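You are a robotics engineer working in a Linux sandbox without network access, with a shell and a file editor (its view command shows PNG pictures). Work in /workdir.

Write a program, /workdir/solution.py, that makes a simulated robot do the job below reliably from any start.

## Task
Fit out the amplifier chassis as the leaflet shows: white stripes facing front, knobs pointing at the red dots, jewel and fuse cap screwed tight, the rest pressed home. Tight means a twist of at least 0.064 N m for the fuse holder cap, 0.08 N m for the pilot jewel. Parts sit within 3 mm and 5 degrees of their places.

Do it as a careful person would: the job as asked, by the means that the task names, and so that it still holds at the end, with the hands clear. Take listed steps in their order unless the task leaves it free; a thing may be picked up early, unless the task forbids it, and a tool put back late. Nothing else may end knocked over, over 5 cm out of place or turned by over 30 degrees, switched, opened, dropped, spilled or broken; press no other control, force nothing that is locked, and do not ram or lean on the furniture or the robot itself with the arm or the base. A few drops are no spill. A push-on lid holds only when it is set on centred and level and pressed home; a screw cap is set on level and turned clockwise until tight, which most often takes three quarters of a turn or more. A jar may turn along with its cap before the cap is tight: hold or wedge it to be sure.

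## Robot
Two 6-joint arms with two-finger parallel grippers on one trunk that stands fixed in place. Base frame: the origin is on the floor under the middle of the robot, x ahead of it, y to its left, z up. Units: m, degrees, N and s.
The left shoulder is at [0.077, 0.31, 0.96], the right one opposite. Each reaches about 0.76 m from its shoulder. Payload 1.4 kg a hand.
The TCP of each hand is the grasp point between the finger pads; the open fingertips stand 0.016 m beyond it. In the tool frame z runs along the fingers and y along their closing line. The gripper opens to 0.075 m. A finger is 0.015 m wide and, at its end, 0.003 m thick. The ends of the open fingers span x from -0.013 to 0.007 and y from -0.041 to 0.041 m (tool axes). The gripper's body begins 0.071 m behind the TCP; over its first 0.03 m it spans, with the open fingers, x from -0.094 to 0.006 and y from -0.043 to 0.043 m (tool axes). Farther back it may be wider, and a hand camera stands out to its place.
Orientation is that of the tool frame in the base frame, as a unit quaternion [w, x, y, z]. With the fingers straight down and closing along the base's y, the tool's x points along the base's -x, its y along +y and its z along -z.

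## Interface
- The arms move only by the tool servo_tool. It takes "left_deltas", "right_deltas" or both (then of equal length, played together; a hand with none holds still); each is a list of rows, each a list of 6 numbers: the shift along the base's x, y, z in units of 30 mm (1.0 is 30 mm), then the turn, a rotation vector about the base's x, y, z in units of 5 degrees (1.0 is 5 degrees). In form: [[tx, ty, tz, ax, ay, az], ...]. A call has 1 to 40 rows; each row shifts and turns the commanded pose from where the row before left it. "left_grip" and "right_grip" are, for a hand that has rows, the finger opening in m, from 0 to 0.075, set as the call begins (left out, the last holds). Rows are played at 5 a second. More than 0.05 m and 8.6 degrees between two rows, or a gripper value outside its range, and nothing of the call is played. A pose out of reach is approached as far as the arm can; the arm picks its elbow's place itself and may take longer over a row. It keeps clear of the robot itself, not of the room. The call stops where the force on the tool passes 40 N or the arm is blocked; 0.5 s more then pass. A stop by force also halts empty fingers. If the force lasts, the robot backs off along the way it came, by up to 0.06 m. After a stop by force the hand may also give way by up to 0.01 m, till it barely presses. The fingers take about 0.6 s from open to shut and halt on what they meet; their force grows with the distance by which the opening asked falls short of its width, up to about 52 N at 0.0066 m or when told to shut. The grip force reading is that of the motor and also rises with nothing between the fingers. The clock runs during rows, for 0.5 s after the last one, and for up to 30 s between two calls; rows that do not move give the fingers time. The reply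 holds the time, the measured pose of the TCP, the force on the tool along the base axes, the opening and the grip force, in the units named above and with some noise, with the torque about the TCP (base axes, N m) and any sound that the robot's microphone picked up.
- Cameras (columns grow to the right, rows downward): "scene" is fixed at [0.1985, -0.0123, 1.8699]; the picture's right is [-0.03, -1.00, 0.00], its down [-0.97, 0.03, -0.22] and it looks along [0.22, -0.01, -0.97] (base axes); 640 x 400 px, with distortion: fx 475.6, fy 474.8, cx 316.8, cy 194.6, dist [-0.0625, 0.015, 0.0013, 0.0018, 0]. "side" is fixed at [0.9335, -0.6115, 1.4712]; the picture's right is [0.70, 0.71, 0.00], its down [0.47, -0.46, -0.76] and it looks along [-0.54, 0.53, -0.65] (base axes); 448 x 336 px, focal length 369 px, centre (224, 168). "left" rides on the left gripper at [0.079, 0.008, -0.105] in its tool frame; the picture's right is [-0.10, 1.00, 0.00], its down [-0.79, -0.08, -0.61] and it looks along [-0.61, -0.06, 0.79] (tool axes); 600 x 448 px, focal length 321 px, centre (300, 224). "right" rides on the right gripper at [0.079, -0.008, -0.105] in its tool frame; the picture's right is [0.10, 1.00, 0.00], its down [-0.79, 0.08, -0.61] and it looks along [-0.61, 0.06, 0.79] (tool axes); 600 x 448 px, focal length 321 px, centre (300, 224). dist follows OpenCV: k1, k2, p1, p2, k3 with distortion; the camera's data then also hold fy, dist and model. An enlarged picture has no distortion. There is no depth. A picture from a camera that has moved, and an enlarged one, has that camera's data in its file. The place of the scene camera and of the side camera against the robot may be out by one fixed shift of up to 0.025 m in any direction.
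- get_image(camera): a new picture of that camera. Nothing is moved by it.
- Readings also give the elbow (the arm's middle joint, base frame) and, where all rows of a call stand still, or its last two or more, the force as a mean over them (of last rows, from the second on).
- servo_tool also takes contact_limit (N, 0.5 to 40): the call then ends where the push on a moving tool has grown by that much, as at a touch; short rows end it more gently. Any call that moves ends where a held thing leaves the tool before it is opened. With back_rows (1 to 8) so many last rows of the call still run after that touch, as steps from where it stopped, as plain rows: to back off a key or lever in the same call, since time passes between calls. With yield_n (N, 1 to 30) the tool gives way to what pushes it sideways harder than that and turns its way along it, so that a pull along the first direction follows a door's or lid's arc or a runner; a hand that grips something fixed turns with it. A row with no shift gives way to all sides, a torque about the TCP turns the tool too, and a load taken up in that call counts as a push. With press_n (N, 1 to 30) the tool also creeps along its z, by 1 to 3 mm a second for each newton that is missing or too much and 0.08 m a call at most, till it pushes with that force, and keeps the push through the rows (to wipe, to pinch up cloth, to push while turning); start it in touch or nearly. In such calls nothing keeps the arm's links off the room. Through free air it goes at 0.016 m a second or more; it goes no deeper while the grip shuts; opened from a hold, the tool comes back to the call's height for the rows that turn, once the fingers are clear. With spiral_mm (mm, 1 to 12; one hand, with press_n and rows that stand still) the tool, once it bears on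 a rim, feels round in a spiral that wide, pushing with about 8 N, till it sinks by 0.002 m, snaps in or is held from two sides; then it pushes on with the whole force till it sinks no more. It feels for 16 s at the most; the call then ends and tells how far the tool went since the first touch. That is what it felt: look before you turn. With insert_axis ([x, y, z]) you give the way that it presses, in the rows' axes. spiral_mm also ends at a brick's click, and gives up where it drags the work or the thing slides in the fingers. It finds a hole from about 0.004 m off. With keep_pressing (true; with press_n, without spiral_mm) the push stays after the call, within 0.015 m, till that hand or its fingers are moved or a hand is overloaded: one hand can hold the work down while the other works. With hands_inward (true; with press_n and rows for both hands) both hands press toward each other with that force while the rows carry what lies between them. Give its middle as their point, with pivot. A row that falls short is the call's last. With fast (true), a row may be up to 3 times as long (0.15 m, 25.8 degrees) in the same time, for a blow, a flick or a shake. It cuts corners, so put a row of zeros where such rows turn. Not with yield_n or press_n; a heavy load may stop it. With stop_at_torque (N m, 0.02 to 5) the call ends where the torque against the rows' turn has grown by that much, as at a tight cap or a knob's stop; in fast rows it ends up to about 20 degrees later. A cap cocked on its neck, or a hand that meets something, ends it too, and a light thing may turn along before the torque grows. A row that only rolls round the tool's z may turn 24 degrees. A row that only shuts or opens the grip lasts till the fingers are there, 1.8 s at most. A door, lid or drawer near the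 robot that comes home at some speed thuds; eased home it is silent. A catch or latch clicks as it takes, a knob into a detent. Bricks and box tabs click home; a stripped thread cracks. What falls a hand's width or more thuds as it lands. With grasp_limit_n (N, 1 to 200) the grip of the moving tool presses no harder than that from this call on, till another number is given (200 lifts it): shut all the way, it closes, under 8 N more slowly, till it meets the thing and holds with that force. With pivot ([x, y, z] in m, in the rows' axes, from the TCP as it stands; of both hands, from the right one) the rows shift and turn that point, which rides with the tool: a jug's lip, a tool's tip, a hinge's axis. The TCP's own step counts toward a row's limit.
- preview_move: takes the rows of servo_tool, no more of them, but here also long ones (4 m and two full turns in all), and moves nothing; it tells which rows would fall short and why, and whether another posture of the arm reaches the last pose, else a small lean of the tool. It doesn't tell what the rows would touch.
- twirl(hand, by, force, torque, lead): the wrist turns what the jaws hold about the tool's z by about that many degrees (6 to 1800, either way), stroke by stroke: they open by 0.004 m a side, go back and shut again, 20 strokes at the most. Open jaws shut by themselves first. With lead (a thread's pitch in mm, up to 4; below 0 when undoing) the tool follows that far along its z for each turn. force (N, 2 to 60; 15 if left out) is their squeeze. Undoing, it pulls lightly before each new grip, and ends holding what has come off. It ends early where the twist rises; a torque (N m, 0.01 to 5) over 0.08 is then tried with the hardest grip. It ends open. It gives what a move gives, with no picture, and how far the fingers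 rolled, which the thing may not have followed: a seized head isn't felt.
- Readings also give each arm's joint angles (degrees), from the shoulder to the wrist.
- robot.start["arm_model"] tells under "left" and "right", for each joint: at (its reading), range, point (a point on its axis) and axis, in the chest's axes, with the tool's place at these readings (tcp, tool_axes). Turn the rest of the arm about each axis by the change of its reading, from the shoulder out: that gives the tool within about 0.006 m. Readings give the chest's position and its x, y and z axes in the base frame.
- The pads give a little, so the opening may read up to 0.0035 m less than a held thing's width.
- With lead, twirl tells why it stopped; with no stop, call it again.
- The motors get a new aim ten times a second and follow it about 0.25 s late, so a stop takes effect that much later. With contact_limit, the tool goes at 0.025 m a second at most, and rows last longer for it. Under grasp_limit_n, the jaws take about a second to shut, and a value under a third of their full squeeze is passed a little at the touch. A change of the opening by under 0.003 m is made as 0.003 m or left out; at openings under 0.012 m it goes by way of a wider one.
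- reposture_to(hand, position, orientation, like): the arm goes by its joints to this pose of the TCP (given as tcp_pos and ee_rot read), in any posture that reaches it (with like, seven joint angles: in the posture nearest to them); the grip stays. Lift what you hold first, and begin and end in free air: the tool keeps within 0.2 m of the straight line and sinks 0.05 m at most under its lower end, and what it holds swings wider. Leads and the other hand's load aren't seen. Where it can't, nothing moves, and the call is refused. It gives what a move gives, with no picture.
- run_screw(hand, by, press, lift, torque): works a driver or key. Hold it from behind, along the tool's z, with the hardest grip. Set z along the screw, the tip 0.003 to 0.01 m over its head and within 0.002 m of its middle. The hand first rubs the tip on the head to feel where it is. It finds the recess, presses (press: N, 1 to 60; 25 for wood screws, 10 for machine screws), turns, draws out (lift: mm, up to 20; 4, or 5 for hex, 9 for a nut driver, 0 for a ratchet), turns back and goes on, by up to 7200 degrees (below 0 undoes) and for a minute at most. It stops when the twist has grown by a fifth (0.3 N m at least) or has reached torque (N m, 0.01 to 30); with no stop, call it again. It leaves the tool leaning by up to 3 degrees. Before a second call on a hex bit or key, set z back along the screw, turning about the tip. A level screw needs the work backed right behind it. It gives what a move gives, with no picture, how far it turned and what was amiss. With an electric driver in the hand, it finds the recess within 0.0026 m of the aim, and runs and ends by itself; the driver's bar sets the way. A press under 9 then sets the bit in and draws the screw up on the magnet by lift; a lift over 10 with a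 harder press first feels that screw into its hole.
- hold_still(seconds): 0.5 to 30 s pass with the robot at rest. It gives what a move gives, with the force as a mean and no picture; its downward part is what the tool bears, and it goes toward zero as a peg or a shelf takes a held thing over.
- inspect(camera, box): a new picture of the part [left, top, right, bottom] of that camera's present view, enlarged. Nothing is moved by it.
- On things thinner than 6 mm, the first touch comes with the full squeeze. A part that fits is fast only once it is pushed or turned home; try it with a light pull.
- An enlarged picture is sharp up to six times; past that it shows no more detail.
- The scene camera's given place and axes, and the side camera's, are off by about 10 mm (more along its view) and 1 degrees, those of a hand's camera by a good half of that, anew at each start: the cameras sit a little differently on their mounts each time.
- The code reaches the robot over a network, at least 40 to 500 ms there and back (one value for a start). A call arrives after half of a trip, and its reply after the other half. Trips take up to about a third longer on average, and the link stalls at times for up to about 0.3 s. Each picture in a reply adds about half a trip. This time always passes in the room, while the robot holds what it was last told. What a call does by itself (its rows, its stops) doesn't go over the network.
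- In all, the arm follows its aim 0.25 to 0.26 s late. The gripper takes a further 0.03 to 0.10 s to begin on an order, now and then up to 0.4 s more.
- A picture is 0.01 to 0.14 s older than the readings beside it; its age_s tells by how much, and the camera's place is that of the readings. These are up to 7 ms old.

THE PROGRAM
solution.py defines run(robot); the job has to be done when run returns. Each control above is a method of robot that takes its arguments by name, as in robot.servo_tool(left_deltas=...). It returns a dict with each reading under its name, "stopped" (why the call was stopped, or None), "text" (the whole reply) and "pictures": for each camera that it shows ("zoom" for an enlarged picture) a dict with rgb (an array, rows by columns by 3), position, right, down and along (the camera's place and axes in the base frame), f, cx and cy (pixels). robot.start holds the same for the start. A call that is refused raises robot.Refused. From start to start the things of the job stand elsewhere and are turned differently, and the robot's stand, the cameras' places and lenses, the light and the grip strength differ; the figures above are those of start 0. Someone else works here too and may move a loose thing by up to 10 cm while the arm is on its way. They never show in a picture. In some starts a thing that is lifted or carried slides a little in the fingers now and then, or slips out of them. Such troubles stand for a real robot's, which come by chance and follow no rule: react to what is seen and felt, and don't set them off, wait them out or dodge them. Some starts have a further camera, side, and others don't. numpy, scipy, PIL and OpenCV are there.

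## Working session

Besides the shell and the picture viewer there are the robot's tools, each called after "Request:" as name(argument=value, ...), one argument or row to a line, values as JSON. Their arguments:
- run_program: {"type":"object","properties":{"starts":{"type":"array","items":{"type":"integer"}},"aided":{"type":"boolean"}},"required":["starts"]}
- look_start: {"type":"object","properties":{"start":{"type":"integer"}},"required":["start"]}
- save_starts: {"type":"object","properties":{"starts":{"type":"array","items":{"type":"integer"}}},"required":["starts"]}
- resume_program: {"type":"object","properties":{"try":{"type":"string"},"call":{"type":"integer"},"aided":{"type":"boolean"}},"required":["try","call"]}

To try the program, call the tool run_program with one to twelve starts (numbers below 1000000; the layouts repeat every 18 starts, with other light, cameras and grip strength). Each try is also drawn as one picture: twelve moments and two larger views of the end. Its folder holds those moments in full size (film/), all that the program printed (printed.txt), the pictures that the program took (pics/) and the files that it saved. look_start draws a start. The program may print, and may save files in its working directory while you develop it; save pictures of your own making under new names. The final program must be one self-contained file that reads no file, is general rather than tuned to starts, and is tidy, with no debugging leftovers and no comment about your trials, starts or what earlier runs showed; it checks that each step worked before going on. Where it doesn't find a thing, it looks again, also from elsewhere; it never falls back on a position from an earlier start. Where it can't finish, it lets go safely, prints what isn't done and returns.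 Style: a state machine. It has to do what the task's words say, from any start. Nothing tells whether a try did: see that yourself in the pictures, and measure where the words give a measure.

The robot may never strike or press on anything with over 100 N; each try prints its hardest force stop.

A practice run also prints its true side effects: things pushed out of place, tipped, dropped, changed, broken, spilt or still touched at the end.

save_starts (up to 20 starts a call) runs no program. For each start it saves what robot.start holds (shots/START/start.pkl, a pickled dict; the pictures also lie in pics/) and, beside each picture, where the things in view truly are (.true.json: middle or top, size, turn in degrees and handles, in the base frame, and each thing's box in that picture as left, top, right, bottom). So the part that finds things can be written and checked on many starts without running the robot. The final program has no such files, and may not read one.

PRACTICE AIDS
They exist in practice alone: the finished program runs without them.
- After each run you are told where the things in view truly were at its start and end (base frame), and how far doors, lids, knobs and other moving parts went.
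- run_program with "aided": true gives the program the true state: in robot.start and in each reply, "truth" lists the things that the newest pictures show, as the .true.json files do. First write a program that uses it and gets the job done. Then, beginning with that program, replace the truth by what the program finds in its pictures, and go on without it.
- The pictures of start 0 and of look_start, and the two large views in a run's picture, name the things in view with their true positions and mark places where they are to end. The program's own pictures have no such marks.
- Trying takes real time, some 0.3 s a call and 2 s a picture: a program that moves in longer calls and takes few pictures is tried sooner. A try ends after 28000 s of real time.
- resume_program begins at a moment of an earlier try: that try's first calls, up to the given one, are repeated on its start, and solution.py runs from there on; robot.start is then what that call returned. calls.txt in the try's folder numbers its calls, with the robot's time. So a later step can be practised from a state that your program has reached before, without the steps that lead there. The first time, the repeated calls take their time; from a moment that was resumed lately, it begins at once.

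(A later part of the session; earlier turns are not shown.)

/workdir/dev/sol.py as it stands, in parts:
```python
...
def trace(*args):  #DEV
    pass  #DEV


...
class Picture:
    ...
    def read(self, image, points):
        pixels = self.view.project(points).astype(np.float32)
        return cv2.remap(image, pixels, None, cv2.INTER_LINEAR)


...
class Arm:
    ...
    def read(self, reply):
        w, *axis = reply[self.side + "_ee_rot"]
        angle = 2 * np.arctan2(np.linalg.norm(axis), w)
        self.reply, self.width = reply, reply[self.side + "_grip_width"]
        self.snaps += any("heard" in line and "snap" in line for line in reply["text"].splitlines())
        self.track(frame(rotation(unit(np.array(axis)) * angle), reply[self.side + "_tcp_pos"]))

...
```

```bash
cd /workdir/runs; sed -n 221,268p 038_start127/trace.txt | cut -c1-200
```

```text
== inspect power tube #265 t=387
  bearings right 12 [ 0.1  0.3 -0.2  0.   0.   0. ]
  seated power tube [ 59.4 -75.4  47.9] ax [-0.01 -0.01  1.  ] e0.22 c0.88 s0.99 moved [-0.6 -1.4  1.4] 1d ERR [-0.6 -0.4  0.9] tilt 1/0 yaw -154.0
  stripe -0.00 at -70.5
  angle 140.0
== fasten power tube #268 t=389
  stroke -85 of -140 right slant 56 [-0.  1. 58.]
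    approach 36 off [-0.5 -2.6  0.9  0.1  0.3 -0.4]
    approach 23 off [-0.4  1.7  1.2 -0.1 -0.1  0.2]
    approach 11 off [-0.2 -1.  -0.2  0.  -0.1  0.4]
    approach 0 off [ 1.9  1.   0.7  0.1 -0.3 -0. ]
  grip 27.7 of 28.4 off [ 1.2  0.1  0.2 -0.1 -0.3 -0.2]
    twist left -0.2
== inspect power tube #281 t=410
  bearings right 12 [0. 0. 0. 0. 0. 0.]
  seated power tube [ 58.4 -74.3  47.9] ax [-0.04  0.    1.  ] e0.23 c0.89 s0.99 moved [-1.6 -0.3  1.2] 2d ERR [-1.6 -0.3  0.9] tilt 2/0 yaw 121.0
  stripe 0.04 at -26.0
  angle 140.0
== fasten power tube #284 t=412
  stroke -85 of -140 right slant 56 [-0.  1. 58.]
    approach 36 off [ 0.1 -2.   1.3  0.1 -0.   0. ]
    approach 23 off [-0.9  0.  -0.1  0.2  0.2  0.2]
    approach 11 off [-0.1 -0.6  0.2 -0.3  0.1 -0.4]
    approach 0 off [ 0.3  1.   1.   0.  -0.2 -0.1]
  grip 28.1 of 28.4 off [ 0.8  0.7 -3.7 -0.3  0.1  0.1]
    twist left -0.2
== inspect power tube #295 t=427
  bearings right 12 [0. 0. 0. 0. 0. 0.]
  seated power tube [ 58.7 -74.2  48.8] ax [-0.03  0.    1.  ] e0.25 c0.85 s0.99 moved [-1.3 -0.2  2. ] 2d ERR [-1.3 -0.2  1.8] tilt 2/0 yaw 36.0
  stripe 0.04 at -21.0
  angle 140.0
== fasten power tube #298 t=429
  stroke -85 of -140 right slant 56 [-0.  1. 49.]
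    approach 36 off [-1.3 -2.2  1.5 -0.1  0.2 -0. ]
    approach 23 off [ 0.7  0.9  0.3  0.   0.2 -0. ]
    approach 11 off [-0.4 -0.8  0.2 -0.2 -0.1  0.1]
    approach 0 off [ 0.3  0.6  0.7 -0.1 -0.2  0.1]
  grip 28.0 of 28.4 off [ 0.4  0.7  1.3 -0.1 -0.3  0.2]
    twist left -0.3
== inspect power tube #307 t=442
  bearings right 12 [0. 0. 0. 0. 0. 0.]
  seated power tube [ 58.9 -74.5  47. ] ax [-0.02  0.    1.  ] e0.24 c0.84 s0.99 moved [-1.1 -0.5 -0.1] 1d ERR [-1.1  0.5  0. ] tilt 1/0 yaw -33.0
  stripe 0.07 at 60.5
  angle 140.0
== fasten power tube #310 t=444
  stroke -85 of -140 right slant 56 [-0.  1. 58.]
    approach 36 off [-0.1 -2.4  2.8  0.2 -0.1 -0. ]
    approach 23 off [-0.4  0.2 -1.1  0.2  0.1  0. ]
```

```bash
cd /workdir/runs; sed -n 268,330p 038_start127/trace.txt | grep -v approach | cut -c1-200 | head -50; cd ../dev; python3 rec.py 038_start127 268 310
```

```text
  grip 27.9 of 28.4 off [ 1.5  0.7  1.1  0.  -0.6 -0.3]
    twist left -0.1
== inspect power tube #319 t=458
  bearings right 12 [0. 0. 0. 0. 0. 0.]
  seated power tube [ 58.6 -74.4  48.1] ax [-0.03  0.    1.  ] e0.22 c0.84 s0.99 moved [-1.4 -0.4  1.9] 2d ERR [-1.4 -0.4  1.1] tilt 2/0 yaw -117.0
  stripe 1.47 at -20.0
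  angle -26.0
== fasten power tube #322 t=460
  stroke 25 of 26 right slant 42 [-1. -0. 49.]
  grip 30.7 of 28.4 off [-0.4 -1.1 -3.6  0.   0.2  0.1]
    twist left 0.3
== inspect power tube #333 t=472
  bearings right 12 [0. 0. 0. 0. 0. 0.]
  seated power tube [ 58.2 -73.4  47.7] ax [-0.04  0.    1.  ] e0.22 c0.81 s0.99 moved [-1.8  0.6  0.8] 2d ERR [-1.8  0.6  0.7] tilt 2/0 yaw -92.0
  stripe 1.48 at -9.0
  angle -2.5
== fasten power tube #336 t=474
  stroke 3 of 3 right slant 42 [-1. -0. 49.]
  grip 27.0 of 28.4 off [ 0.7 -1.3  0.4 -0.3 -0.  -0.3]
    twist left 0.3
  shove 16 lean [0.05 0.  ] give [-0.1  6.9  4.2 10.1  0.2 -0. ] room 12
   >>> # 344 ['heard: snap']
    pressed z 0.3
== inspect power tube #346 t=486
  bearings right 12 [0. 0. 0. 0. 0. 0.]
  seated power tube [ 58.7 -75.2  46.3] ax [-0.03 -0.01  1.  ] e0.24 c0.83 s0.99 moved [-1.3 -1.2 -0.2] 2d ERR [-1.3 -1.2  0.3] tilt 2/0 yaw -84.0
  stripe 1.62 at 1.0
  angle 6.5
== tick_off power tube #349 t=487
== survey preamp tube #349 t=487
  drift 64 [[-0.0, -0.1], [-0.1, -0.1]]
== choose preamp tube #358 t=493
  refit preamp tube [-249.5  335.5  -47.4] ax [-0.2  -0.98  0.01] e0.32 c0.52 s1.00 moved [-0.6 -0.7  0.1] 1d ERR [-0.5  0.5  0.6] tilt 90/90 yaw -102.0
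  seen preamp tube [-249.5  335.4  -47.4] ax [-0.2  -0.98  0.01] e0.33 c0.50 s1.00 moved [-0. -0.  0.] 1d ERR [-0.5  0.4  0.6] tilt 89/90 yaw -102.0
  refit preamp tube [-98.8 440.5 -46.9] ax [-0.73  0.68 -0.03] e0.36 c0.39 s1.00 moved [0.1 0.1 0.3] 1d ERR [ 0.2 -0.5  1.1] tilt 92/90 yaw 138.0
  seen preamp tube [-98.8 440.5 -46.9] ax [-0.73  0.68 -0.04] e0.36 c0.37 s1.00 moved [ 0. -0.  0.] 0d ERR [ 0.2 -0.5  1.1] tilt 92/90 yaw 138.0
  refit preamp tube [-143.3  439.7  -47.5] ax [-0.16 -0.99  0.  ] e0.29 c0.32 s1.00 moved [ 0.3 -0.2  0.1] 0d ERR [-0.3 -0.3  0.5] tilt 90/90 yaw 171.0
  seen preamp tube [-143.4  439.6  -47.3] ax [-0.16 -0.99  0.01] e0.29 c0.31 s1.00 moved [-0.1 -0.1  0.3] 0d ERR [-0.4 -0.4  0.7] tilt 90/90 yaw 171.0
plan preamp tube [-143.  440.  -48.] left slant 70 tool [-9.  0. 32.] roll 0.00 start 0.81 total 2.13 direct
== pick preamp tube #361 t=493
  refit preamp tube [-143.7  438.9  -47.1] ax [0.14 0.99 0.02] e0.12 c0.36 s1.00 moved [-0.4 -0.8  0.4] 178d ERR [-0.7 -1.1  0.9] tilt 89/90 yaw 171.0
  seen preamp tube [-142.3  440.3  -48.3] ax [0.15 0.99 0.  ] e0.23 c0.39 s1.00 moved [ 1.4  1.4 -1.2] 2d ERR [ 0.7  0.3 -0.3] tilt 90/90 yaw 171.0
== choose preamp tube #363 t=502
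plan preamp tube [-99. 440. -47.] left slant 70 tool [-9.  0. 23.] roll 0.17 start 0.92 total 2.24 direct
== pick preamp tube #363 t=502
  refit preamp tube [-98.9 441.9 -47.6] ax [ 0.75 -0.66  0.  ] e0.13 c0.35 s1.00 moved [-0.1  1.4 -0.7] 178d ERR [0.1 0.9 0.4] tilt 90/90 yaw 138.0
  seen preamp tube [-98.9 442.7 -46. ] ax [ 0.75 -0.66  0.04] e0.25 c0.27 s1.00 moved [0.  0.8 1.6] 2d ERR [0.1 1.7 2. ] tilt 88/90 yaw 138.0
== choose preamp tube #365 t=510
plan preamp tube [-144.  439.  -47.] left slant 63 tool [-9.  0. 34.] roll -0.17 start 1.13 total 2.29 direct
== pick preamp tube #365 t=510
```

```bash
cd /workdir; grep -n "socket.fast and (abs" dev/src_0*/70_job.py | cut -c1-220; python3 - <<'E'
import glob,re
for f in sorted(glob.glob('/workdir/runs/0[23]*/trace.txt')):
    L=open(f).read().splitlines()
    blocks=[];
    for l in L:
        if l.startswith('=='): blocks.append([l])
        elif blocks: blocks[-1].append(l)
    fast=False; seq=[]
    for b in blocks:
        st=b[0].split()[1]; kind=' '.join(b[0].split()[2:-2])
        if any('snap' in l for l in b): fast=True; seq=[]
        if st=='inspect' and fast:
            a=[l.split()[1] for l in b if l.startswith('  angle')]; y=[l.split()[-1] for l in b if l.startswith('  seated')]
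            seq.append((a[0] if a else None,y[0] if y else None))
        if st in('tick_off','survey'):
            if fast and seq and (len(seq)>1 or (seq[0][0] and abs(float(seq[0][0]))>2.7)): print(f.split('/')[-2],kind,seq)
            fast=False; seq=[]
E
```

```text
dev/src_031/70_job.py:354:        if socket.fast and (abs(angle) < TOLERANCE or rigid):
dev/src_033/70_job.py:364:        if socket.fast and (abs(angle) < TOLERANCE or kind is not CAPACITOR or abs(angle - last) < .5 * DEG):
dev/src_035/70_job.py:370:        if socket.fast and (abs(angle) < TOLERANCE or kind is not CAPACITOR or abs(angle - last) < .5 * DEG):
dev/src_038/70_job.py:375:        if socket.fast and (abs(angle) < TOLERANCE or kind is not CAPACITOR or abs(angle - last) < .5 * DEG):
025_start25 pointer knob [('-5.5', '-179.0'), ('-5.4', '-179.0')]
025_start26 pointer knob [('-3.5', '-95.0'), ('-3.7', '-95.0'), ('-3.7', '-95.0'), ('-3.5', '-95.0')]
027_start0 pointer knob [('3.3', '-87.0'), ('2.7', '-87.0')]
027_start25 can capacitor [('5.0', '-89.0'), ('3.3', '-94.0'), ('-0.6', '-100.0')]
030_start39 rectifier tube [('-3.6', '-94.0'), ('-3.9', '-94.0'), ('-3.4', '-94.0')]
030_start53 power tube [('3.6', '-86.0'), ('3.3', '-86.0'), ('2.7', '-86.0')]
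030_start53 can capacitor [('13.8', '-78.0'), ('-3.1', '-91.0'), ('3.3', '-88.0'), ('-2.5', '-91.0')]
031_start51 pointer knob [('3.5', '-90.0'), ('3.3', '-90.0'), ('3.0', '-90.0'), ('2.9', '-90.0'), ('2.7', '-90.0')]
032_start40 can capacitor [('-0.0', '-90.0'), ('0.2', '-90.0'), ('0.1', '-90.0')]
032_start44 pointer knob [('-0.9', '-91.0'), ('-0.6', '-91.0')]
032_start47 power tube [('3.1', '-88.0')]
033_start48 pointer knob [('4.2', '102.0')]
033_start68 power tube [('-3.8', '-93.0')]
034_start103 can capacitor [('-0.6', '-91.0'), ('-1.4', '-90.0')]
034_start104 can capacitor [('0.7', '-90.0'), ('0.8', '-90.0')]
035_start112 can capacitor [('-0.3', '-91.0'), ('-0.5', '-91.0')]
035_start116 pointer knob [('-0.7', '-90.0'), ('-1.0', '-90.0')]
035_start120 power tube [('1.5', '-90.0'), ('0.2', '-90.0'), ('-0.1', '-90.0'), ('0.1', '-90.0'), ('-0.1', '-90.0'), ('0.1', '-90.0')]
035_start121 can capacitor [('0.5', '-89.0'), ('2.5', '-89.0')]
038_start127 power tube [('6.5', '-84.0')]
038_start127 can capacitor [('-0.5', '-91.0'), ('-2.5', '-92.0')]
038_start128 can capacitor [('3.0', '-88.0'), ('-0.5', '-91.0'), ('-1.3', '-92.0')]
038_start131 can capacitor [('0.6', '-90.0'), ('1.2', '-89.0')]
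038_start135 can capacitor [('-4.4', '-92.0'), ('3.9', '-88.0'), ('-4.4', '-92.0'), ('5.0', '-88.0'), ('-4.3', '-92.0'), ('2.5', '-88.0')]
```

```bash
cd /workdir/runs; grep -n '^==' 038_start129/trace.txt | awk '{print $1,$2,$5}' | tail -n +128 | head -70 | tr '\n' ';' | sed 's/:==//g'; echo; grep -n '>>>' 038_start129/trace.txt | cut -c1-100
```

```text
734 look_around #768;736 choose #772;737 look_around #772;739 choose #776;740 look_around #776;742 choose #780;743 look_around #780;745 choose #784;746 look_around #784;748 choose #788;749 look_around #788;753 choose #793;754 drag #793;758 choose #795;759 drag #795;761 survey #795;780 choose #806;783 survey #807;802 choose #816;805 drag #817;809 choose #819;810 drag #819;812 survey #819;831 choose #830;834 drag #831;838 choose #833;839 drag #833;841 survey #833;860 choose #844;861 look_around #844;863 choose #846;864 look_around #846;866 choose #850;867 look_around #850;869 choose #854;870 look_around #854;872 choose #858;873 look_around #858;875 choose #862;876 look_around #862;880 choose #867;881 drag #867;885 choose #869;886 drag #869;888 survey #869;907 choose #880;908 look_around #880;910 choose #882;911 look_around #882;913 choose #886;914 look_around #886;916 choose #890;917 look_around #890;919 choose #894;920 look_around #894;922 choose #898;923 look_around #898;925 choose #902;926 look_around #902;930 choose #907;931 look_around #907;933 choose #911;934 look_around #911;936 choose #915;937 look_around #915;939 choose #919;940 look_around #919;944 choose #924;946 pick #924;955 recover #931;
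148:   >>> # 182 ['heard: snap']
214:   >>> # 257 ['heard: snap']
298:   >>> # 352 ['heard: snap']
341:   >>> # 397 ['heard: snap']
375:   >>> # 442 ['heard: snap']
421:   >>> # 507 ['heard: snap']
460:   >>> # 552 ['heard: snap']
529:   >>> # 632 ['heard: snap']
```

```bash
cd /workdir/runs; sed -n 530,810p 038_start129/trace.txt | grep -v "approach\|drift\|look_around\|== choose" | cut -c1-190 | grep -v "search \(can\|pilot\|pointer\|fuse\|mains\)\|gone" | head -130
```

```text
    pressed z 0.2
== tick_off tube shield #634 t=844
== survey tube shield #634 t=844
== drag tube shield #647 t=855
  bead 4.2
  refit tube shield [  35.8 -197.1  -44.5] ax [ 1.    0.01 -0.  ] e0.23 c0.67 s1.00 moved [ 0.8 -1.3 -0.2] 2d ERR [ 0.8 -1.1  0.5] tilt 90/90 yaw 93.0
  seen tube shield [  36.5 -197.6  -46.9] ax [ 1.    0.03 -0.01] e0.40 c0.67 s1.00 moved [ 0.7 -0.5 -2.4] 2d ERR [ 1.5 -1.6 -1.9] tilt 91/90 yaw 93.0
== drag tube shield #649 t=864
drag 12.0@[33.  0.  0.] 6.0@[58.  1.  0.] 3.6@[33. -3.  0.] 3.3@[58. -6.  0.] 12.3@[33.  4.  0.] 13.6@[58.  7.  0.] 13.0@[-33.  -0.   0.] 12.6@[-33.   3.   0.]
== survey tube shield #658 t=882
  search tube shield [  80.7 -193.2  -44.5] ax [1.   0.04 0.  ] e0.28 c0.66 s0.99 ERR [-0.3  0.8 -0.5] tilt 90/90 yaw 90.0
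  refit tube shield [  80.7 -193.9  -44.3] ax [ 1.    0.03 -0.01] e0.24 c0.69 s1.00 moved [ 0.1 -0.7  0.2] 1d ERR [-0.3  0.1 -0.3] tilt 90/90 yaw 90.0
  seen tube shield [  80.7 -193.8  -44.3] ax [ 1.    0.03 -0.01] e0.24 c0.67 s1.00 moved [-0.   0.1 -0.1] 1d ERR [-0.3  0.2 -0.3] tilt 91/90 yaw 90.0
== drag tube shield #670 t=888
  bead 4.0
  refit tube shield [  80.7 -195.5  -44.1] ax [ 1.    0.   -0.01] e0.29 c0.69 s1.00 moved [-0.  -1.6  0.2] 2d ERR [-0.3 -1.5 -0.1] tilt 91/90 yaw 90.0
  seen tube shield [  81.2 -195.4  -45.5] ax [ 1.    0.   -0.02] e0.44 c0.68 s1.00 moved [ 0.5  0.1 -1.4] 1d ERR [ 0.2 -1.4 -1.5] tilt 91/90 yaw 90.0
== drag tube shield #672 t=901
drag
== survey tube shield #672 t=901
  search tube shield [  95.9 -192.9  -33. ] ax [-0.91 -0.02 -0.41] e0.15 c0.49 s1.00 ERR [14.9  1.1 11. ] tilt 114/90 yaw 90.0
  refit tube shield [  81.1 -193.8  -44.5] ax [1.   0.02 0.  ] e0.23 c0.67 s0.99 moved [-14.8  -0.8 -11.5] 156d ERR [ 0.1  0.2 -0.5] tilt 90/90 yaw 90.0
  seen tube shield [  80.9 -193.8  -44.4] ax [ 1.    0.01 -0.01] e0.24 c0.66 s0.98 moved [-0.2 -0.   0.1] 1d ERR [-0.1  0.2 -0.4] tilt 91/90 yaw 90.0
== drag tube shield #684 t=910
  bead 4.0
  refit tube shield [  80.7 -195.2  -43.9] ax [ 1.   -0.   -0.02] e0.28 c0.66 s0.99 moved [-0.5 -1.4  0.6] 2d ERR [-0.3 -1.2  0.1] tilt 91/90 yaw 90.0
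  seen tube shield [  81.1 -195.2  -45.2] ax [ 1.    0.   -0.02] e0.40 c0.67 s0.99 moved [ 0.5  0.  -1.2] 1d ERR [ 0.1 -1.2 -1.2] tilt 91/90 yaw 90.0
== drag tube shield #686 t=934
drag
== survey tube shield #686 t=934
  search tube shield [  95.8 -192.2  -33.4] ax [-0.92  0.02 -0.39] e0.17 c0.44 s1.00 ERR [14.8  1.8 10.6] tilt 113/90 yaw 90.0
  refit tube shield [  81.  -194.   -44.4] ax [ 1.    0.01 -0.  ] e0.24 c0.70 s1.00 moved [-14.8  -1.7 -11. ] 157d ERR [-0.   0.  -0.4] tilt 90/90 yaw 90.0
  seen tube shield [  80.8 -194.   -44.3] ax [ 1.    0.   -0.01] e0.24 c0.70 s1.00 moved [-0.1 -0.1  0.1] 1d ERR [-0.2 -0.  -0.3] tilt 91/90 yaw 90.0
== drag tube shield #698 t=942
  bead 4.1
  refit tube shield [  80.2 -194.3  -44.1] ax [ 1.    0.   -0.01] e0.28 c0.71 s1.00 moved [-0.8 -0.4  0.2] 0d ERR [-0.8 -0.3 -0.1] tilt 91/90 yaw 90.0
  seen tube shield [  80.5 -194.2  -45.6] ax [ 1.    0.01 -0.02] e0.42 c0.69 s1.00 moved [ 0.3  0.1 -1.5] 1d ERR [-0.5 -0.2 -1.6] tilt 91/90 yaw 90.0
== drag tube shield #700 t=966
drag
== survey tube shield #700 t=966
  search tube shield [  95.9 -192.8  -32.9] ax [-0.91 -0.03 -0.41] e0.15 c0.57 s1.00 ERR [14.9  1.2 11.1] tilt 114/90 yaw 90.0
  refit tube shield [  81.1 -193.9  -44.5] ax [ 1.    0.01 -0.  ] e0.24 c0.70 s0.99 moved [-14.8  -1.  -11.6] 156d ERR [ 0.1  0.1 -0.5] tilt 90/90 yaw 90.0
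  seen tube shield [  81.  -193.9  -44.4] ax [ 1.    0.01 -0.01] e0.24 c0.68 s0.99 moved [-0.1 -0.   0.1] 1d ERR [-0.   0.1 -0.4] tilt 90/90 yaw 90.0
== drag tube shield #712 t=975
  bead 4.2
  refit tube shield [  81.2 -195.1  -44. ] ax [ 1.    0.   -0.02] e0.26 c0.73 s0.99 moved [ 0.1 -1.3  0.5] 1d ERR [ 0.2 -1.1 -0. ] tilt 91/90 yaw 90.0
  seen tube shield [  81.5 -195.1  -44.5] ax [ 1.    0.   -0.02] e0.41 c0.73 s0.99 moved [ 0.2  0.  -0.4] 0d ERR [ 0.5 -1.1 -0.5] tilt 91/90 yaw 90.0
== drag tube shield #714 t=999
drag
== survey tube shield #714 t=999
  search tube shield [  50.1 -199.9  -27. ] ax [0. 0. 1.] e0.16 c0.36 s1.00 ERR [-30.9  -5.9  17. ] tilt 0/90 yaw 90.0
  refit tube shield [  50. -199.  -27.] ax [0. 0. 1.] e0.06 c0.36 s1.00 moved [-0.1  0.8  0. ] 0d ERR [-31.  -5.  17.] tilt 0/90 yaw 90.0
  seen tube shield [  50.6 -197.8  -26.7] ax [-0.    0.02  1.  ] e0.07 c0.35 s1.00 moved [0.6 1.2 0.3] 1d ERR [-30.4  -3.8  17.3] tilt 1/90 yaw 90.0
== survey tube shield #726 t=1007
  search tube shield [  74.7 -193.9  -27. ] ax [0.73 0.02 0.68] e0.16 c0.45 s1.00 ERR [-6.3  0.1 17. ] tilt 47/90 yaw 90.0
  refit tube shield [  80.9 -193.9  -44.4] ax [ 1.    0.02 -0.  ] e0.24 c0.69 s1.00 moved [  6.2   0.  -17.4] 43d ERR [-0.1  0.1 -0.4] tilt 90/90 yaw 90.0
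  seen tube shield [  80.9 -193.9  -44.5] ax [ 1.    0.01 -0.01] e0.25 c0.68 s1.00 moved [-0.   0.  -0.1] 1d ERR [-0.1  0.1 -0.5] tilt 91/90 yaw 90.0
== drag tube shield #736 t=1007
  bead 4.0
  refit tube shield [  81.  -195.3  -44.1] ax [ 1.    0.   -0.01] e0.29 c0.71 s1.00 moved [ 0.1 -1.4  0.3] 1d ERR [ 0.  -1.3 -0.1] tilt 91/90 yaw 90.0
  seen tube shield [  81.5 -195.3  -45. ] ax [ 1.    0.01 -0.02] e0.43 c0.69 s1.00 moved [ 0.4  0.1 -0.9] 1d ERR [ 0.5 -1.3 -1. ] tilt 91/90 yaw 90.0
== drag tube shield #738 t=1040
drag
== survey tube shield #738 t=1040
  search tube shield none
  search tube shield none
  search tube shield [15.3 -2.4 31. ] ax [ 0.  0. -1.] e0.11 c0.65 s0.85 ERR [ 17.3 -22.4  -1. ] tilt 180/0 yaw -125.0
  refit tube shield [14.3 -1.9 31. ] ax [ 0.  0. -1.] e0.04 c0.54 s0.83 moved [-1.1  0.5  0. ] 0d ERR [ 16.3 -21.9  -1. ] tilt 180/0 yaw -125.0
  seen tube shield [14.2 -1.9 30.7] ax [-0.01  0.   -1.  ] e0.04 c0.54 s0.83 moved [-0.1 -0.  -0.3] 0d ERR [ 16.2 -21.9  -1.3] tilt 180/0 yaw -125.0
  search tube shield none
  search tube shield none
  search tube shield none
  search tube shield none
  search tube shield none
  search tube shield none
  search tube shield none
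  search tube shield none
  search tube shield [  82.2 -196.2  -44.5] ax [ 1.    0.01 -0.  ] e0.27 c0.58 s0.53 ERR [ 1.2 -2.2 -0.5] tilt 90/90 yaw 90.0
  refit tube shield [  82.  -195.1  -43.7] ax [ 1.    0.01 -0.03] e0.32 c0.65 s0.77 moved [-0.2  1.1  0.8] 2d ERR [ 1.  -1.1  0.3] tilt 92/90 yaw 90.0
  seen tube shield [  80.8 -195.6  -41.9] ax [ 1.    0.01 -0.02] e0.35 c0.71 s0.78 moved [-1.2 -0.5  1.8] 1d ERR [-0.2 -1.6  2.1] tilt 91/90 yaw 90.0
== drag tube shield #793 t=1191
  bead 2.1
  refit tube shield [  79.5 -193.4  -43.6] ax [ 1.    0.01 -0.03] e0.17 c0.61 s1.00 moved [-2.5  1.7  0. ] 0d ERR [-1.5  0.6  0.4] tilt 92/90 yaw 90.0
  seen tube shield [  80.2 -193.4  -45.2] ax [ 1.    0.01 -0.02] e0.42 c0.67 s1.00 moved [ 0.7 -0.  -1.6] 1d ERR [-0.8  0.6 -1.2] tilt 91/90 yaw 90.0
== drag tube shield #795 t=1198
drag
== survey tube shield #795 t=1198
  search tube shield [  50.1 -200.   -27. ] ax [0. 0. 1.] e0.16 c0.36 s1.00 ERR [-30.9  -6.   17. ] tilt 0/90 yaw 90.0
  refit tube shield [  50.7 -197.2  -27. ] ax [0. 0. 1.] e0.07 c0.37 s1.00 moved [0.6 2.7 0. ] 0d ERR [-30.3  -3.2  17. ] tilt 0/90 yaw 90.0
  seen tube shield [  50.5 -197.3  -27. ] ax [0.01 0.01 1.  ] e0.08 c0.34 s1.00 moved [-0.2 -0.1 -0. ] 1d ERR [-30.5  -3.3  17. ] tilt 1/90 yaw 90.0
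== survey tube shield #807 t=1207
  search tube shield [  95.4 -193.   -36.3] ax [-0.96 -0.03 -0.28] e0.10 c0.54 s1.00 ERR [14.4  1.   7.7] tilt 106/90 yaw 90.0
  refit tube shield [  81.  -194.   -44.5] ax [ 1.    0.01 -0.  ] e0.23 c0.70 s0.99 moved [-14.4  -1.   -8.1] 164d ERR [-0.  -0.  -0.5] tilt 90/90 yaw 90.0
  seen tube shield [  80.9 -194.   -44.5] ax [ 1.    0.01 -0.01] e0.24 c0.69 s0.99 moved [-0.1 -0.  -0.1] 1d ERR [-0.1 -0.  -0.5] tilt 90/90 yaw 90.0
== drag tube shield #817 t=1207
  bead 4.3
  refit tube shield [  80.8 -194.8  -44. ] ax [ 1.    0.   -0.02] e0.31 c0.70 s1.00 moved [-0.2 -0.8  0.5] 1d ERR [-0.2 -0.8  0. ] tilt 91/90 yaw 90.0
  seen tube shield [  80.9 -194.8  -44.4] ax [ 1.    0.   -0.02] e0.43 c0.70 s0.99 moved [ 0.1 -0.  -0.5] 1d ERR [-0.1 -0.8 -0.4] tilt 91/90 yaw 90.0
== drag tube shield #819 t=1246
```

```bash
cd /workdir/runs; sed -n '938,$p' 038_start129/trace.txt | grep -v "drift\|look_around\|== choose" | cut -c1-190 | grep -v "search \(can\|pilot\|pointer\|fuse\|mains\)\|gone" | head -60; grep -l '^drag' 0[23]*/trace.txt | while read f; do echo $f; grep -A4 '^drag' $f | grep '^drag\|search tube shield' | head -4 | cut -c1-170; done; cd ../dev; python3 rec.py 038_start129 649 672 686
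```

```text
  search tube shield none
  search tube shield [ 24.7 -63.   31. ] ax [ 0.  0. -1.] e0.11 c0.31 s0.75 ERR [ 26.7 -20.   -1. ] tilt 180/0 yaw 147.0
  refit tube shield [ 23.4 -62.9  31. ] ax [ 0.  0. -1.] e0.11 c0.33 s0.74 moved [-1.3  0.1  0. ] 0d ERR [ 25.4 -19.9  -1. ] tilt 180/0 yaw 147.0
  seen tube shield [ 22.7 -62.8  31. ] ax [-0.05  0.01 -1.  ] e0.16 c0.31 s0.73 moved [-0.8  0.1  0. ] 3d ERR [ 24.7 -19.8  -1. ] tilt 177/0 yaw 147.0
plan tube shield [ 23. -63.  31.] left slant 120 tool [-5.  0.  9.] roll -0.00 start 0.61 total 4.03 via [-210.    0.  -45.] [0.5 0.9 0. ]
== pick tube shield #924 t=1518
  refit tube shield [ 24.6 -63.3  31. ] ax [ 0.  0. -1.] e0.17 c0.30 s0.76 moved [ 1.2 -0.4  0. ] 0d ERR [ 26.6 -20.3  -1. ] tilt 180/0 yaw 147.0
  seen tube shield [ 24.9 -63.5  31.1] ax [ 0. -0. -1.] e0.44 c0.00 s0.02 moved [ 0.3 -0.2  0.1] 0d ERR [ 26.9 -20.5  -0.9] tilt 180/0 yaw 147.0
    approach 36 off [ 0.1  2.4  1.   0.  -0.1 -0.2]
    approach 23 off [-1.   0.4 -0.6  0.2  0.2  0.2]
    approach 11 off [-0.5  0.3 -0.2 -0.1  0.1  0.3]
    approach 0 off [ 0.7 -0.2  0.8 -0.1 -0.2 -0.1]
  grip 21.3 of 26.8 off [ 0.1 -2.1  1.4 -0.8  0.1  0.2]
!! Trouble the fingers missed the part #931 
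== recover tube shield #931 t=1532
== survey tube shield #933 t=1534
  search tube shield [  95.9 -193.   -33. ] ax [-0.91 -0.03 -0.41] e0.15 c0.58 s1.00 ERR [14.9  1.  11. ] tilt 114/90 yaw 90.0
  refit tube shield [  80.9 -194.   -44.5] ax [ 1.    0.01 -0.  ] e0.23 c0.70 s0.99 moved [-14.9  -1.  -11.5] 156d ERR [-0.1 -0.  -0.5] tilt 90/90 yaw 90.0
  seen tube shield [  80.9 -194.1  -44.5] ax [ 1.    0.01 -0.01] e0.23 c0.69 s0.99 moved [-0.1 -0.1  0. ] 1d ERR [-0.1 -0.1 -0.5] tilt 90/90 yaw 90.0
== drag tube shield #945 t=1540
  bead 4.3
  refit tube shield [  80.8 -194.8  -44.1] ax [ 1.    0.   -0.01] e0.30 c0.72 s0.99 moved [-0.2 -0.8  0.4] 1d ERR [-0.2 -0.8 -0.1] tilt 91/90 yaw 90.0
  seen tube shield [  80.9 -194.8  -44.4] ax [ 1.    0.   -0.02] e0.41 c0.73 s0.99 moved [ 0.1 -0.1 -0.3] 1d ERR [-0.1 -0.8 -0.4] tilt 91/90 yaw 90.0
== drag tube shield #947 t=1565
drag
== survey tube shield #947 t=1565
  search tube shield none
  search tube shield none
  search tube shield none
  search tube shield none
  search tube shield none
  search tube shield [  82.3 -194.2  -44.5] ax [ 1. -0.  0.] e0.30 c0.57 s0.52 ERR [ 1.3 -0.2 -0.5] tilt 90/90 yaw 90.0
  refit tube shield [  81.4 -194.7  -43.7] ax [ 1.    0.01 -0.02] e0.31 c0.68 s0.77 moved [-0.9 -0.6  0.7] 2d ERR [ 0.4 -0.7  0.3] tilt 91/90 yaw 90.0
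  seen tube shield [  80.6 -195.   -42.3] ax [ 1.    0.01 -0.02] e0.33 c0.68 s0.77 moved [-0.8 -0.3  1.4] 1d ERR [-0.4 -1.   1.7] tilt 91/90 yaw 90.0
== drag tube shield #977 t=1636
  bead 2.1
  refit tube shield [  80.7 -193.8  -43.8] ax [ 1.    0.01 -0.02] e0.27 c0.68 s1.00 moved [-0.7  0.9 -0.1] 0d ERR [-0.3  0.2  0.2] tilt 91/90 yaw 90.0
  seen tube shield [  81.  -193.8  -44.8] ax [ 1.    0.01 -0.02] e0.40 c0.71 s0.98 moved [ 0.3  0.  -1. ] 1d ERR [-0.   0.2 -0.8] tilt 91/90 yaw 90.0
== drag tube shield #979 t=1643
drag
== survey tube shield #979 t=1643
  search tube shield [  49.7 -201.2  -27. ] ax [0. 0. 1.] e0.17 c0.33 s1.00 ERR [-31.3  -7.2  17. ] tilt 0/90 yaw 90.0
  refit tube shield [  50.5 -197.5  -27. ] ax [0. 0. 1.] e0.06 c0.37 s1.00 moved [0.9 3.7 0. ] 0d ERR [-30.5  -3.5  17. ] tilt 0/90 yaw 90.0
  seen tube shield [  50.6 -197.9  -27.1] ax [0.   0.02 1.  ] e0.08 c0.36 s1.00 moved [ 0.  -0.3 -0.1] 1d ERR [-30.4  -3.9  16.9] tilt 1/90 yaw 90.0
== survey tube shield #991 t=1652
  search tube shield [  95.8 -192.   -33.5] ax [-0.92  0.02 -0.39] e0.17 c0.44 s0.98 ERR [14.8  2.  10.5] tilt 113/90 yaw 90.0
  refit tube shield [  81.  -194.   -44.5] ax [ 1.    0.02 -0.  ] e0.23 c0.70 s0.99 moved [-14.8  -2.  -11. ] 157d ERR [-0.  -0.  -0.5] tilt 90/90 yaw 90.0
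  seen tube shield [  80.9 -194.   -44.4] ax [ 1.    0.01 -0.01] e0.23 c0.68 s0.99 moved [-0.1  0.   0.1] 1d ERR [-0.1  0.  -0.4] tilt 90/90 yaw 90.0
== drag tube shield #1001 t=1652
  bead 4.1
  refit tube shield [  80.9 -195.3  -43.9] ax [ 1.    0.   -0.02] e0.28 c0.71 s0.99 moved [-0.1 -1.3  0.5] 1d ERR [-0.1 -1.3  0.1] tilt 91/90 yaw 90.0
  seen tube shield [  81.3 -195.2  -45.1] ax [ 1.    0.   -0.02] e0.41 c0.71 s0.99 moved [ 0.4  0.1 -1.1] 0d ERR [ 0.3 -1.2 -1.1] tilt 91/90 yaw 90.0
== drag tube shield #1003 t=1688
drag
== survey tube shield #1003 t=1688
  search tube shield none
  search tube shield none
  search tube shield none
  search tube shield none
  search tube shield none
025_start24/trace.txt
drag 8.2@[33.  3.  0.] 2.9@[58.  5.  0.] 9.9@[83.  8.  0.] 10.8@[108.  10.   0.] 8.4@[32.  7.  0.] 3.1@[57. 11.  0.] 10.0@[81. 16.  0.] 10.9@[106.  21.   0.] 0.4@[-33.  -
030_start46/trace.txt
drag 11.5@[33.  1.  0.] 12.4@[58.  2.  0.] 5.3@[83.  3.  0.] 3.4@[33. -2.  0.] 2.9@[58. -4.  0.] 3.3@[83. -6.  0.] 11.8@[33.  5.  0.] 12.8@[57.  8.  0.] 10.7@[-33.  -1.  
031_start57/trace.txt
drag 12.0@[33.  1.  0.] 13.2@[58.  2.  0.] 4.6@[33. -2.  0.] 3.9@[58. -4.  0.] 12.3@[33.  4.  0.]
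031_start64/trace.txt
drag 11.5@[33.  1.  0.] 12.4@[58.  2.  0.] 5.4@[83.  3.  0.] 4.1@[33. -2.  0.] 3.1@[58. -4.  0.] 3.1@[83. -5.  0.] 11.8@[33.  5.  0.] 10.7@[-33.  -1.   0.] 2.7@[-58.  -2.
032_start2/trace.txt
drag
drag
drag
drag
033_start42/trace.txt
drag 9.8@[33.  1.  0.]
drag 10.9@[33. -1.  0.] 11.7@[58. -2.  0.]
drag 10.5@[33.  1.  0.]
drag 10.4@[33.  1.  0.]
033_start48/trace.txt
drag 11.8@[ -0. -33.   0.] 11.9@[ -1. -58.   0.] 2.4@[ 4. 33.  0.] 1.6@[ 7. 58.  0.] 1.4@[10. 82.  0.] 1.9@[ 7. 32.  0.] 1.6@[13. 57.  0.] 3.3@[ 0. 33.  0.] 3.1@[ 1. 58. 
drag
drag
drag
033_start49/trace.txt
drag
033_start52/trace.txt
drag 12.0@[33.  0.  0.] 13.0@[58.  0.  0.] 3.4@[33. -3.  0.] 3.0@[58. -6.  0.] 12.3@[33.  3.  0.] 13.2@[58.  6.  0.] 11.4@[-33.  -0.   0.] 4.3@[-58.  -0.   0.] 3.1@[-83. 
033_start54/trace.txt
drag 11.8@[33. -3.  0.] 13.1@[58. -5.  0.] 12.1@[32. -7.  0.] 12.1@[33.  0.  0.]
drag 11.9@[33. -3.  0.] 13.9@[58. -4.  0.] 12.2@[32. -6.  0.] 12.2@[33.  1.  0.] 14.6@[58.  2.  0.]
drag 12.0@[33. -2.  0.] 14.7@[58. -3.  0.] 12.3@[33. -5.  0.] 12.3@[33.  2.  0.] 14.8@[58.  3.  0.]
drag 12.1@[33. -1.  0.] 12.4@[33. -5.  0.] 12.4@[33.  2.  0.]
033_start68/trace.txt
drag
drag
034_start100/trace.txt
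drag 11.5@[33.  1.  0.] 12.4@[58.  2.  0.] 5.4@[83.  3.  0.] 3.4@[33. -2.  0.] 2.9@[58. -4.  0.] 3.4@[83. -6.  0.] 11.8@[33.  5.  0.] 12.8@[57.  8.  0.] 10.7@[-33.  -1.  
035_start118/trace.txt
drag 3.9@[33.  1.  0.] 4.0@[58.  2.  0.] 4.8@[83.  2.  0.] 2.4@[33. -3.  0.] 2.5@[58. -4.  0.] 2.7@[83. -6.  0.] 11.8@[33.  4.  0.] 12.8@[57.  8.  0.] 4.2@[-33.  -1.   0.
038_start128/trace.txt
drag 3.0@[-33.  -1.   0.] 3.3@[-33.   3.   0.] 3.3@[-33.  -4.   0.]
038_start129/trace.txt
drag 12.0@[33.  0.  0.] 6.0@[58.  1.  0.] 3.6@[33. -3.  0.] 3.3@[58. -6.  0.] 12.3@[33.  4.  0.] 13.6@[58.  7.  0.] 13.0@[-33.  -0.   0.] 12.6@[-33.   3.   0.]
drag
drag
drag
```

View /workdir/dev/v/a.png

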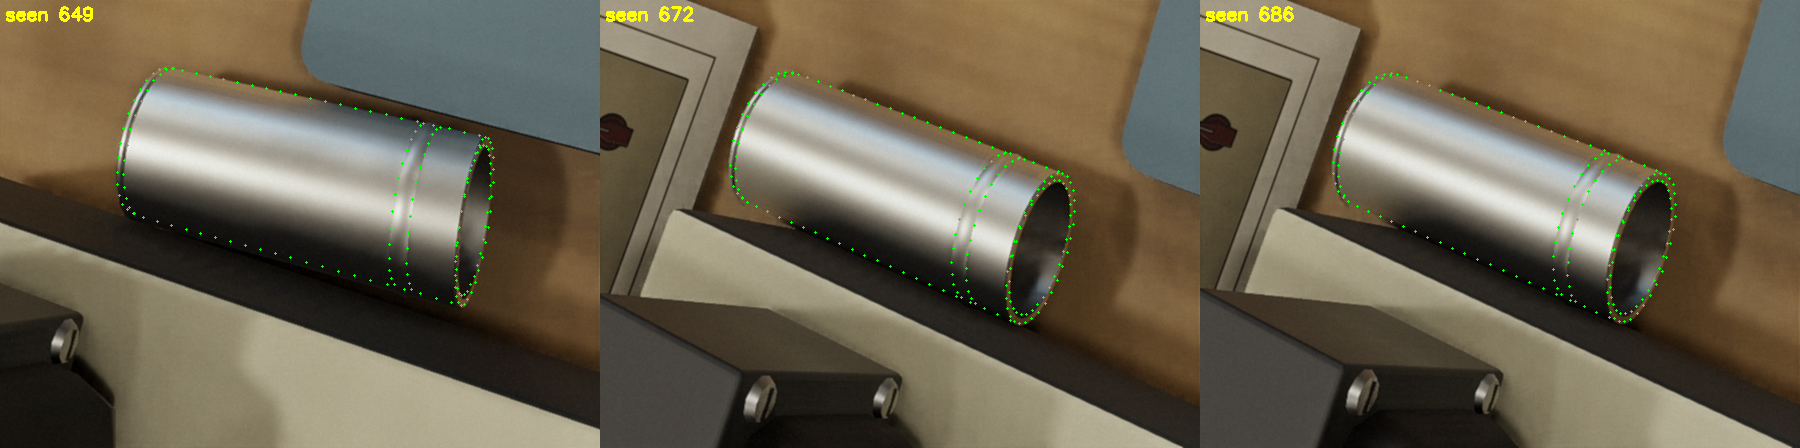

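```bash
cd /workdir/runs; sed -n '938,$p' 038_start129/trace.txt | grep -v "drift\|look_around\|== choose" | cut -c1-190 | grep -v "search \(can\|pilot\|pointer\|fuse\|mains\)\|gone" | tail -32; cat ../src/30_room.py | cut -c1-180
```

```text
  seen tube shield [  81.3 -195.1  -44.8] ax [ 1.    0.   -0.02] e0.43 c0.75 s0.99 moved [ 0.3  0.  -0.8] 0d ERR [ 0.3 -1.1 -0.8] tilt 91/90 yaw 90.0
== drag tube shield #1100 t=1932
drag
== survey tube shield #1100 t=1932
  search tube shield none
  search tube shield none
  search tube shield none
  search tube shield none
  search tube shield none
  search tube shield [  80.6 -194.8  -43.4] ax [ 1.    0.02 -0.03] e0.26 c0.62 s0.59 ERR [-0.4 -0.8  0.6] tilt 92/90 yaw 90.0
  refit tube shield [  81.7 -194.7  -43.9] ax [ 1.    0.01 -0.02] e0.33 c0.71 s0.81 moved [ 1.1  0.1 -0.4] 1d ERR [ 0.7 -0.7  0.1] tilt 91/90 yaw 90.0
  seen tube shield [  80.3 -195.3  -41.7] ax [ 1.    0.01 -0.01] e0.36 c0.70 s0.80 moved [-1.3 -0.6  2.2] 1d ERR [-0.7 -1.3  2.3] tilt 91/90 yaw 90.0
== drag tube shield #1130 t=1999
  bead 1.9
  refit tube shield [  79.5 -194.3  -42.8] ax [ 1.    0.05 -0.06] e0.16 c0.69 s1.00 moved [-2.2  0.4  1.1] 3d ERR [-1.5 -0.3  1.2] tilt 93/90 yaw 90.0
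  seen tube shield [  80.1 -193.5  -44.4] ax [ 1.    0.01 -0.02] e0.41 c0.70 s1.00 moved [ 0.6  0.9 -1.6] 4d ERR [-0.9  0.5 -0.4] tilt 91/90 yaw 90.0
plan tube shield [  79. -194.  -43.] right slant 120 tool [-11.   0.   6.] roll 0.76 start 5.28 total 9.64 via [-210. -100.  -45.] [0.5 0.9 0. ]
== pick tube shield #1132 t=2006
  bead 4.3
  refit tube shield [  80.5 -193.5  -44.2] ax [ 1.    0.02 -0.01] e0.24 c0.69 s1.00 moved [ 1.   0.8 -1.4] 3d ERR [-0.5  0.5 -0.2] tilt 91/90 yaw 90.0
  seen tube shield [  80.4 -194.1  -43.6] ax [1.   0.   0.01] e0.22 c0.73 s0.94 moved [-0.  -0.6  0.6] 1d ERR [-0.6 -0.1  0.4] tilt 90/90 yaw 90.0
    approach 36 off [ 1.8 -0.1  3.8 -0.2 -0.1 -0.1]
    approach 23 off [ 0.1 -2.1  0.3  0.2 -0.2 -0.2]
    approach 11 off [ 0.7 -0.6  0.7  0.3 -0.6  0.3]
    approach 0 off [ 2.5 -1.3  3.3 -0.  -0.5 -0. ]
  grip 25.4 of 26.8 off [ 2.3 -1.3  2.7  0.  -0.5 -0.4]
    approach 20 off [ 1.3 -1.6  0.7 -0.1  0.2 -0.2]
    approach 11 off [ 0.3  0.8 -0.6  0.1 -0.1  0.1]
    approach 4 off [-0.9 -0.4  1.4  0.1 -0.1  0.1]
    approach 0 off [-0.3  0.7  2.1  0.2 -0.2 -0. ]
    approach -2 off [-0.3  0.8  3.7  0.   0.  -0. ]
END 1153 2037.7 cpu 540
# ---------------------------------------------------------------------------------------------
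# What stands in the arms' way
# ---------------------------------------------------------------------------------------------

TABLE, TRAY = -58 * MM, -42 * MM


@dataclass
class Solid:
    """A box, widened all round its own z by a radius; a cylinder is such a box without width."""
    pose: np.ndarray
    half: np.ndarray
    radius: float = 0.0

    @classmethod
    def box(cls, low, high, pose=np.eye(4)):
        low, high = np.array(low) * MM, np.array(high) * MM
        return cls(pose @ shift(*(low + high) / 2), (high - low) / 2)

    @classmethod
    def cylinder(cls, pose, radius, foot, top):
        return cls(pose @ shift(z=(foot + top) / 2), np.array([0, 0, (top - foot) / 2]), radius)

    def moved(self, motion):
        return Solid(motion @ self.pose, self.half, self.radius)

    def distance(self, points):
        x, y, z = np.moveaxis(np.abs((points - self.pose[:3, 3]) @ self.pose[:3, :3]) - self.half, -1, 0)
        side = np.hypot(np.maximum(x, 0), np.maximum(y, 0)) + np.minimum(np.maximum(x, y), 0) - self.radius
        return np.hypot(np.maximum(side, 0), np.maximum(z, 0)) + np.minimum(np.maximum(side, z), 0)

    def corners(self, margin=0.0):
        signs = np.array([(x, y, z) for x in (-1, 1) for y in (-1, 1) for z in (-1, 1)])
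        rim = (self.radius + margin) * np.c_[np.cos(np.arange(12) * 30 * DEG), np.sin(np.arange(12) * 30 * DEG), np.zeros(12)]
        return carry(self.pose, ((signs * (self.half + (0, 0, margin)))[:, None] + rim).reshape(-1, 3))

    def top(self):
        return carry(self.pose, self.half * [(1, 1, 1), (1, -1, 1), (-1, -1, 1), (-1, 1, 1)])

    def bounds(self):
        axes = np.abs(self.pose[:3, :3])
        reach = axes @ self.half + self.radius * np.hypot(axes[:, 0], axes[:, 1])
        return self.pose[:3, 3] - reach, self.pose[:3, 3] + reach


def clearance(balls, solids, horizon=.02):
    """The least distance, up to the horizon, between each set of balls (x, y, z, radius) and the solids."""
    flat = balls.reshape(-1, 4)
    least = np.full(len(flat), float(horizon))
    if len(flat):
        low, high = (flat[:, :3] - flat[:, 3:] - horizon).T.copy(), (flat[:, :3] + flat[:, 3:] + horizon).T.copy()
        lowest, highest = low.min(1), high.max(1)
        for solid in solids:
            start, end = solid.bounds()
            if (lowest < end).all() and (highest > start).all():
                near = np.flatnonzero((low[2] < end[2]) & (low[1] < end[1]) & (high[1] > start[1])
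                                      & (low[0] < end[0]) & (high[0] > start[0]))
                least[near] = np.minimum(least[near], solid.distance(flat[near, :3]) - flat[near, 3])
    return least.reshape(balls.shape[:-1]).min(-1, initial=horizon)


def carry_balls(poses, balls):
    centres = carry(poses, balls[..., :3])
    return np.concatenate([centres, np.broadcast_to(balls[..., 3:], centres.shape[:-1] + (1,))], -1)


# Balls that fill a finger (y from its pad outwards) and the rest of the hand, in the tool's frame.
FINGER = MM * np.array([(x, radius, z, radius) for z, radius, row in [
    (14.5, 1.5, (5.5, 1, -3.5)), (11, 2, (5, -7)), (7, 2.5, (4.5, -3, -10)), (-1, 3.5, (3.5, -7, -17)),
    (-11, 5, (2, -12, -25)), (-23, 7, (0, -17, -34)), (-38, 11, (-4, -26, -48)), (-55, 14, (-7, -32, -57, -82)),
] for x in row])
KNUCKLES = MM * np.array([(x, y, -73, 19) for x in (-9, -34, -59, -83) for y in (-26, 0, 26)])
BODY = np.vstack([KNUCKLES, MM * np.array([
    (-44, 0, -105, 35), (-44, 0, -135, 35), (-44, 0, -166, 44), (5, 0, -122, 15), (30, 0, -125, 15),
    (56, 0, -128, 15), (88, 0, -128, 26), (80, 0, -112, 21)])])
FINGERTIP = 16 * MM


def finger_balls(opening):
    finger = FINGER + np.multiply.outer(opening, [(0, .5, 0, 0)])
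    return np.concatenate([finger, finger * (1, -1, 1, 1)], -2)


def arm_balls(base, q):
    """Balls along the upper arm, the forearm and the wrist."""
    _, upper, fore, pitch, *_ = link_frames(q)
    rows = [(upper, (.09, .18), .06), (fore, (0, .06, .12, .18), .055), (pitch, (0, .06), .05)]
    return np.concatenate([carry_balls(base @ link, np.array([(0, 0, z, radius) for z in heights]))
                           for link, heights, radius in rows], -2)


# The chassis: where its sockets are, how high they stand and how wide they are.
OCTAL_SOCKETS = [(60, 50), (60, -12), (60, -74), (-12, 125)]
NOVAL_SOCKETS = [(-2, 20), (-2, -43), (-2, -106)]
SHAFTS = [(-62, -12), (-62, -74), (-62, -136)]
PILOT, FUSE_HOLDER = (-62, 75), (-68, 150)
TABLE_TOP = Solid.box((-275, -700, -200), (250, 700, -58))
PLATE = Solid.box((-100, -180, -58), (100, 180, 0))
LEAFLET = Solid.box((0, -215, 0), (100, 215, 400), shift(.128, 0, TABLE) @ turn(1, 15 * DEG))
FITTINGS = [Solid.box((27, 93, 0), (97, 173, 62)), Solid.box((33, -174, 0), (91, -117, 50))] + [
    Solid.cylinder(shift(x * MM, y * MM), radius * MM, 0, height * MM) for places, radius, height in [
        (OCTAL_SOCKETS, 17, 12.5), (NOVAL_SOCKETS, 11.2, 9), (SHAFTS, 4, 14), ([PILOT], 8, 10), ([FUSE_HOLDER], 7, 10),
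    ] for x, y in places]
CHASSIS = [TABLE_TOP, PLATE, LEAFLET] + FITTINGS
# The beam that carries the arms, in the robot's frame, with the room that the robot keeps from it.
BEAM = Solid.box((-100, -430, 760), (180, 430, 875))
```

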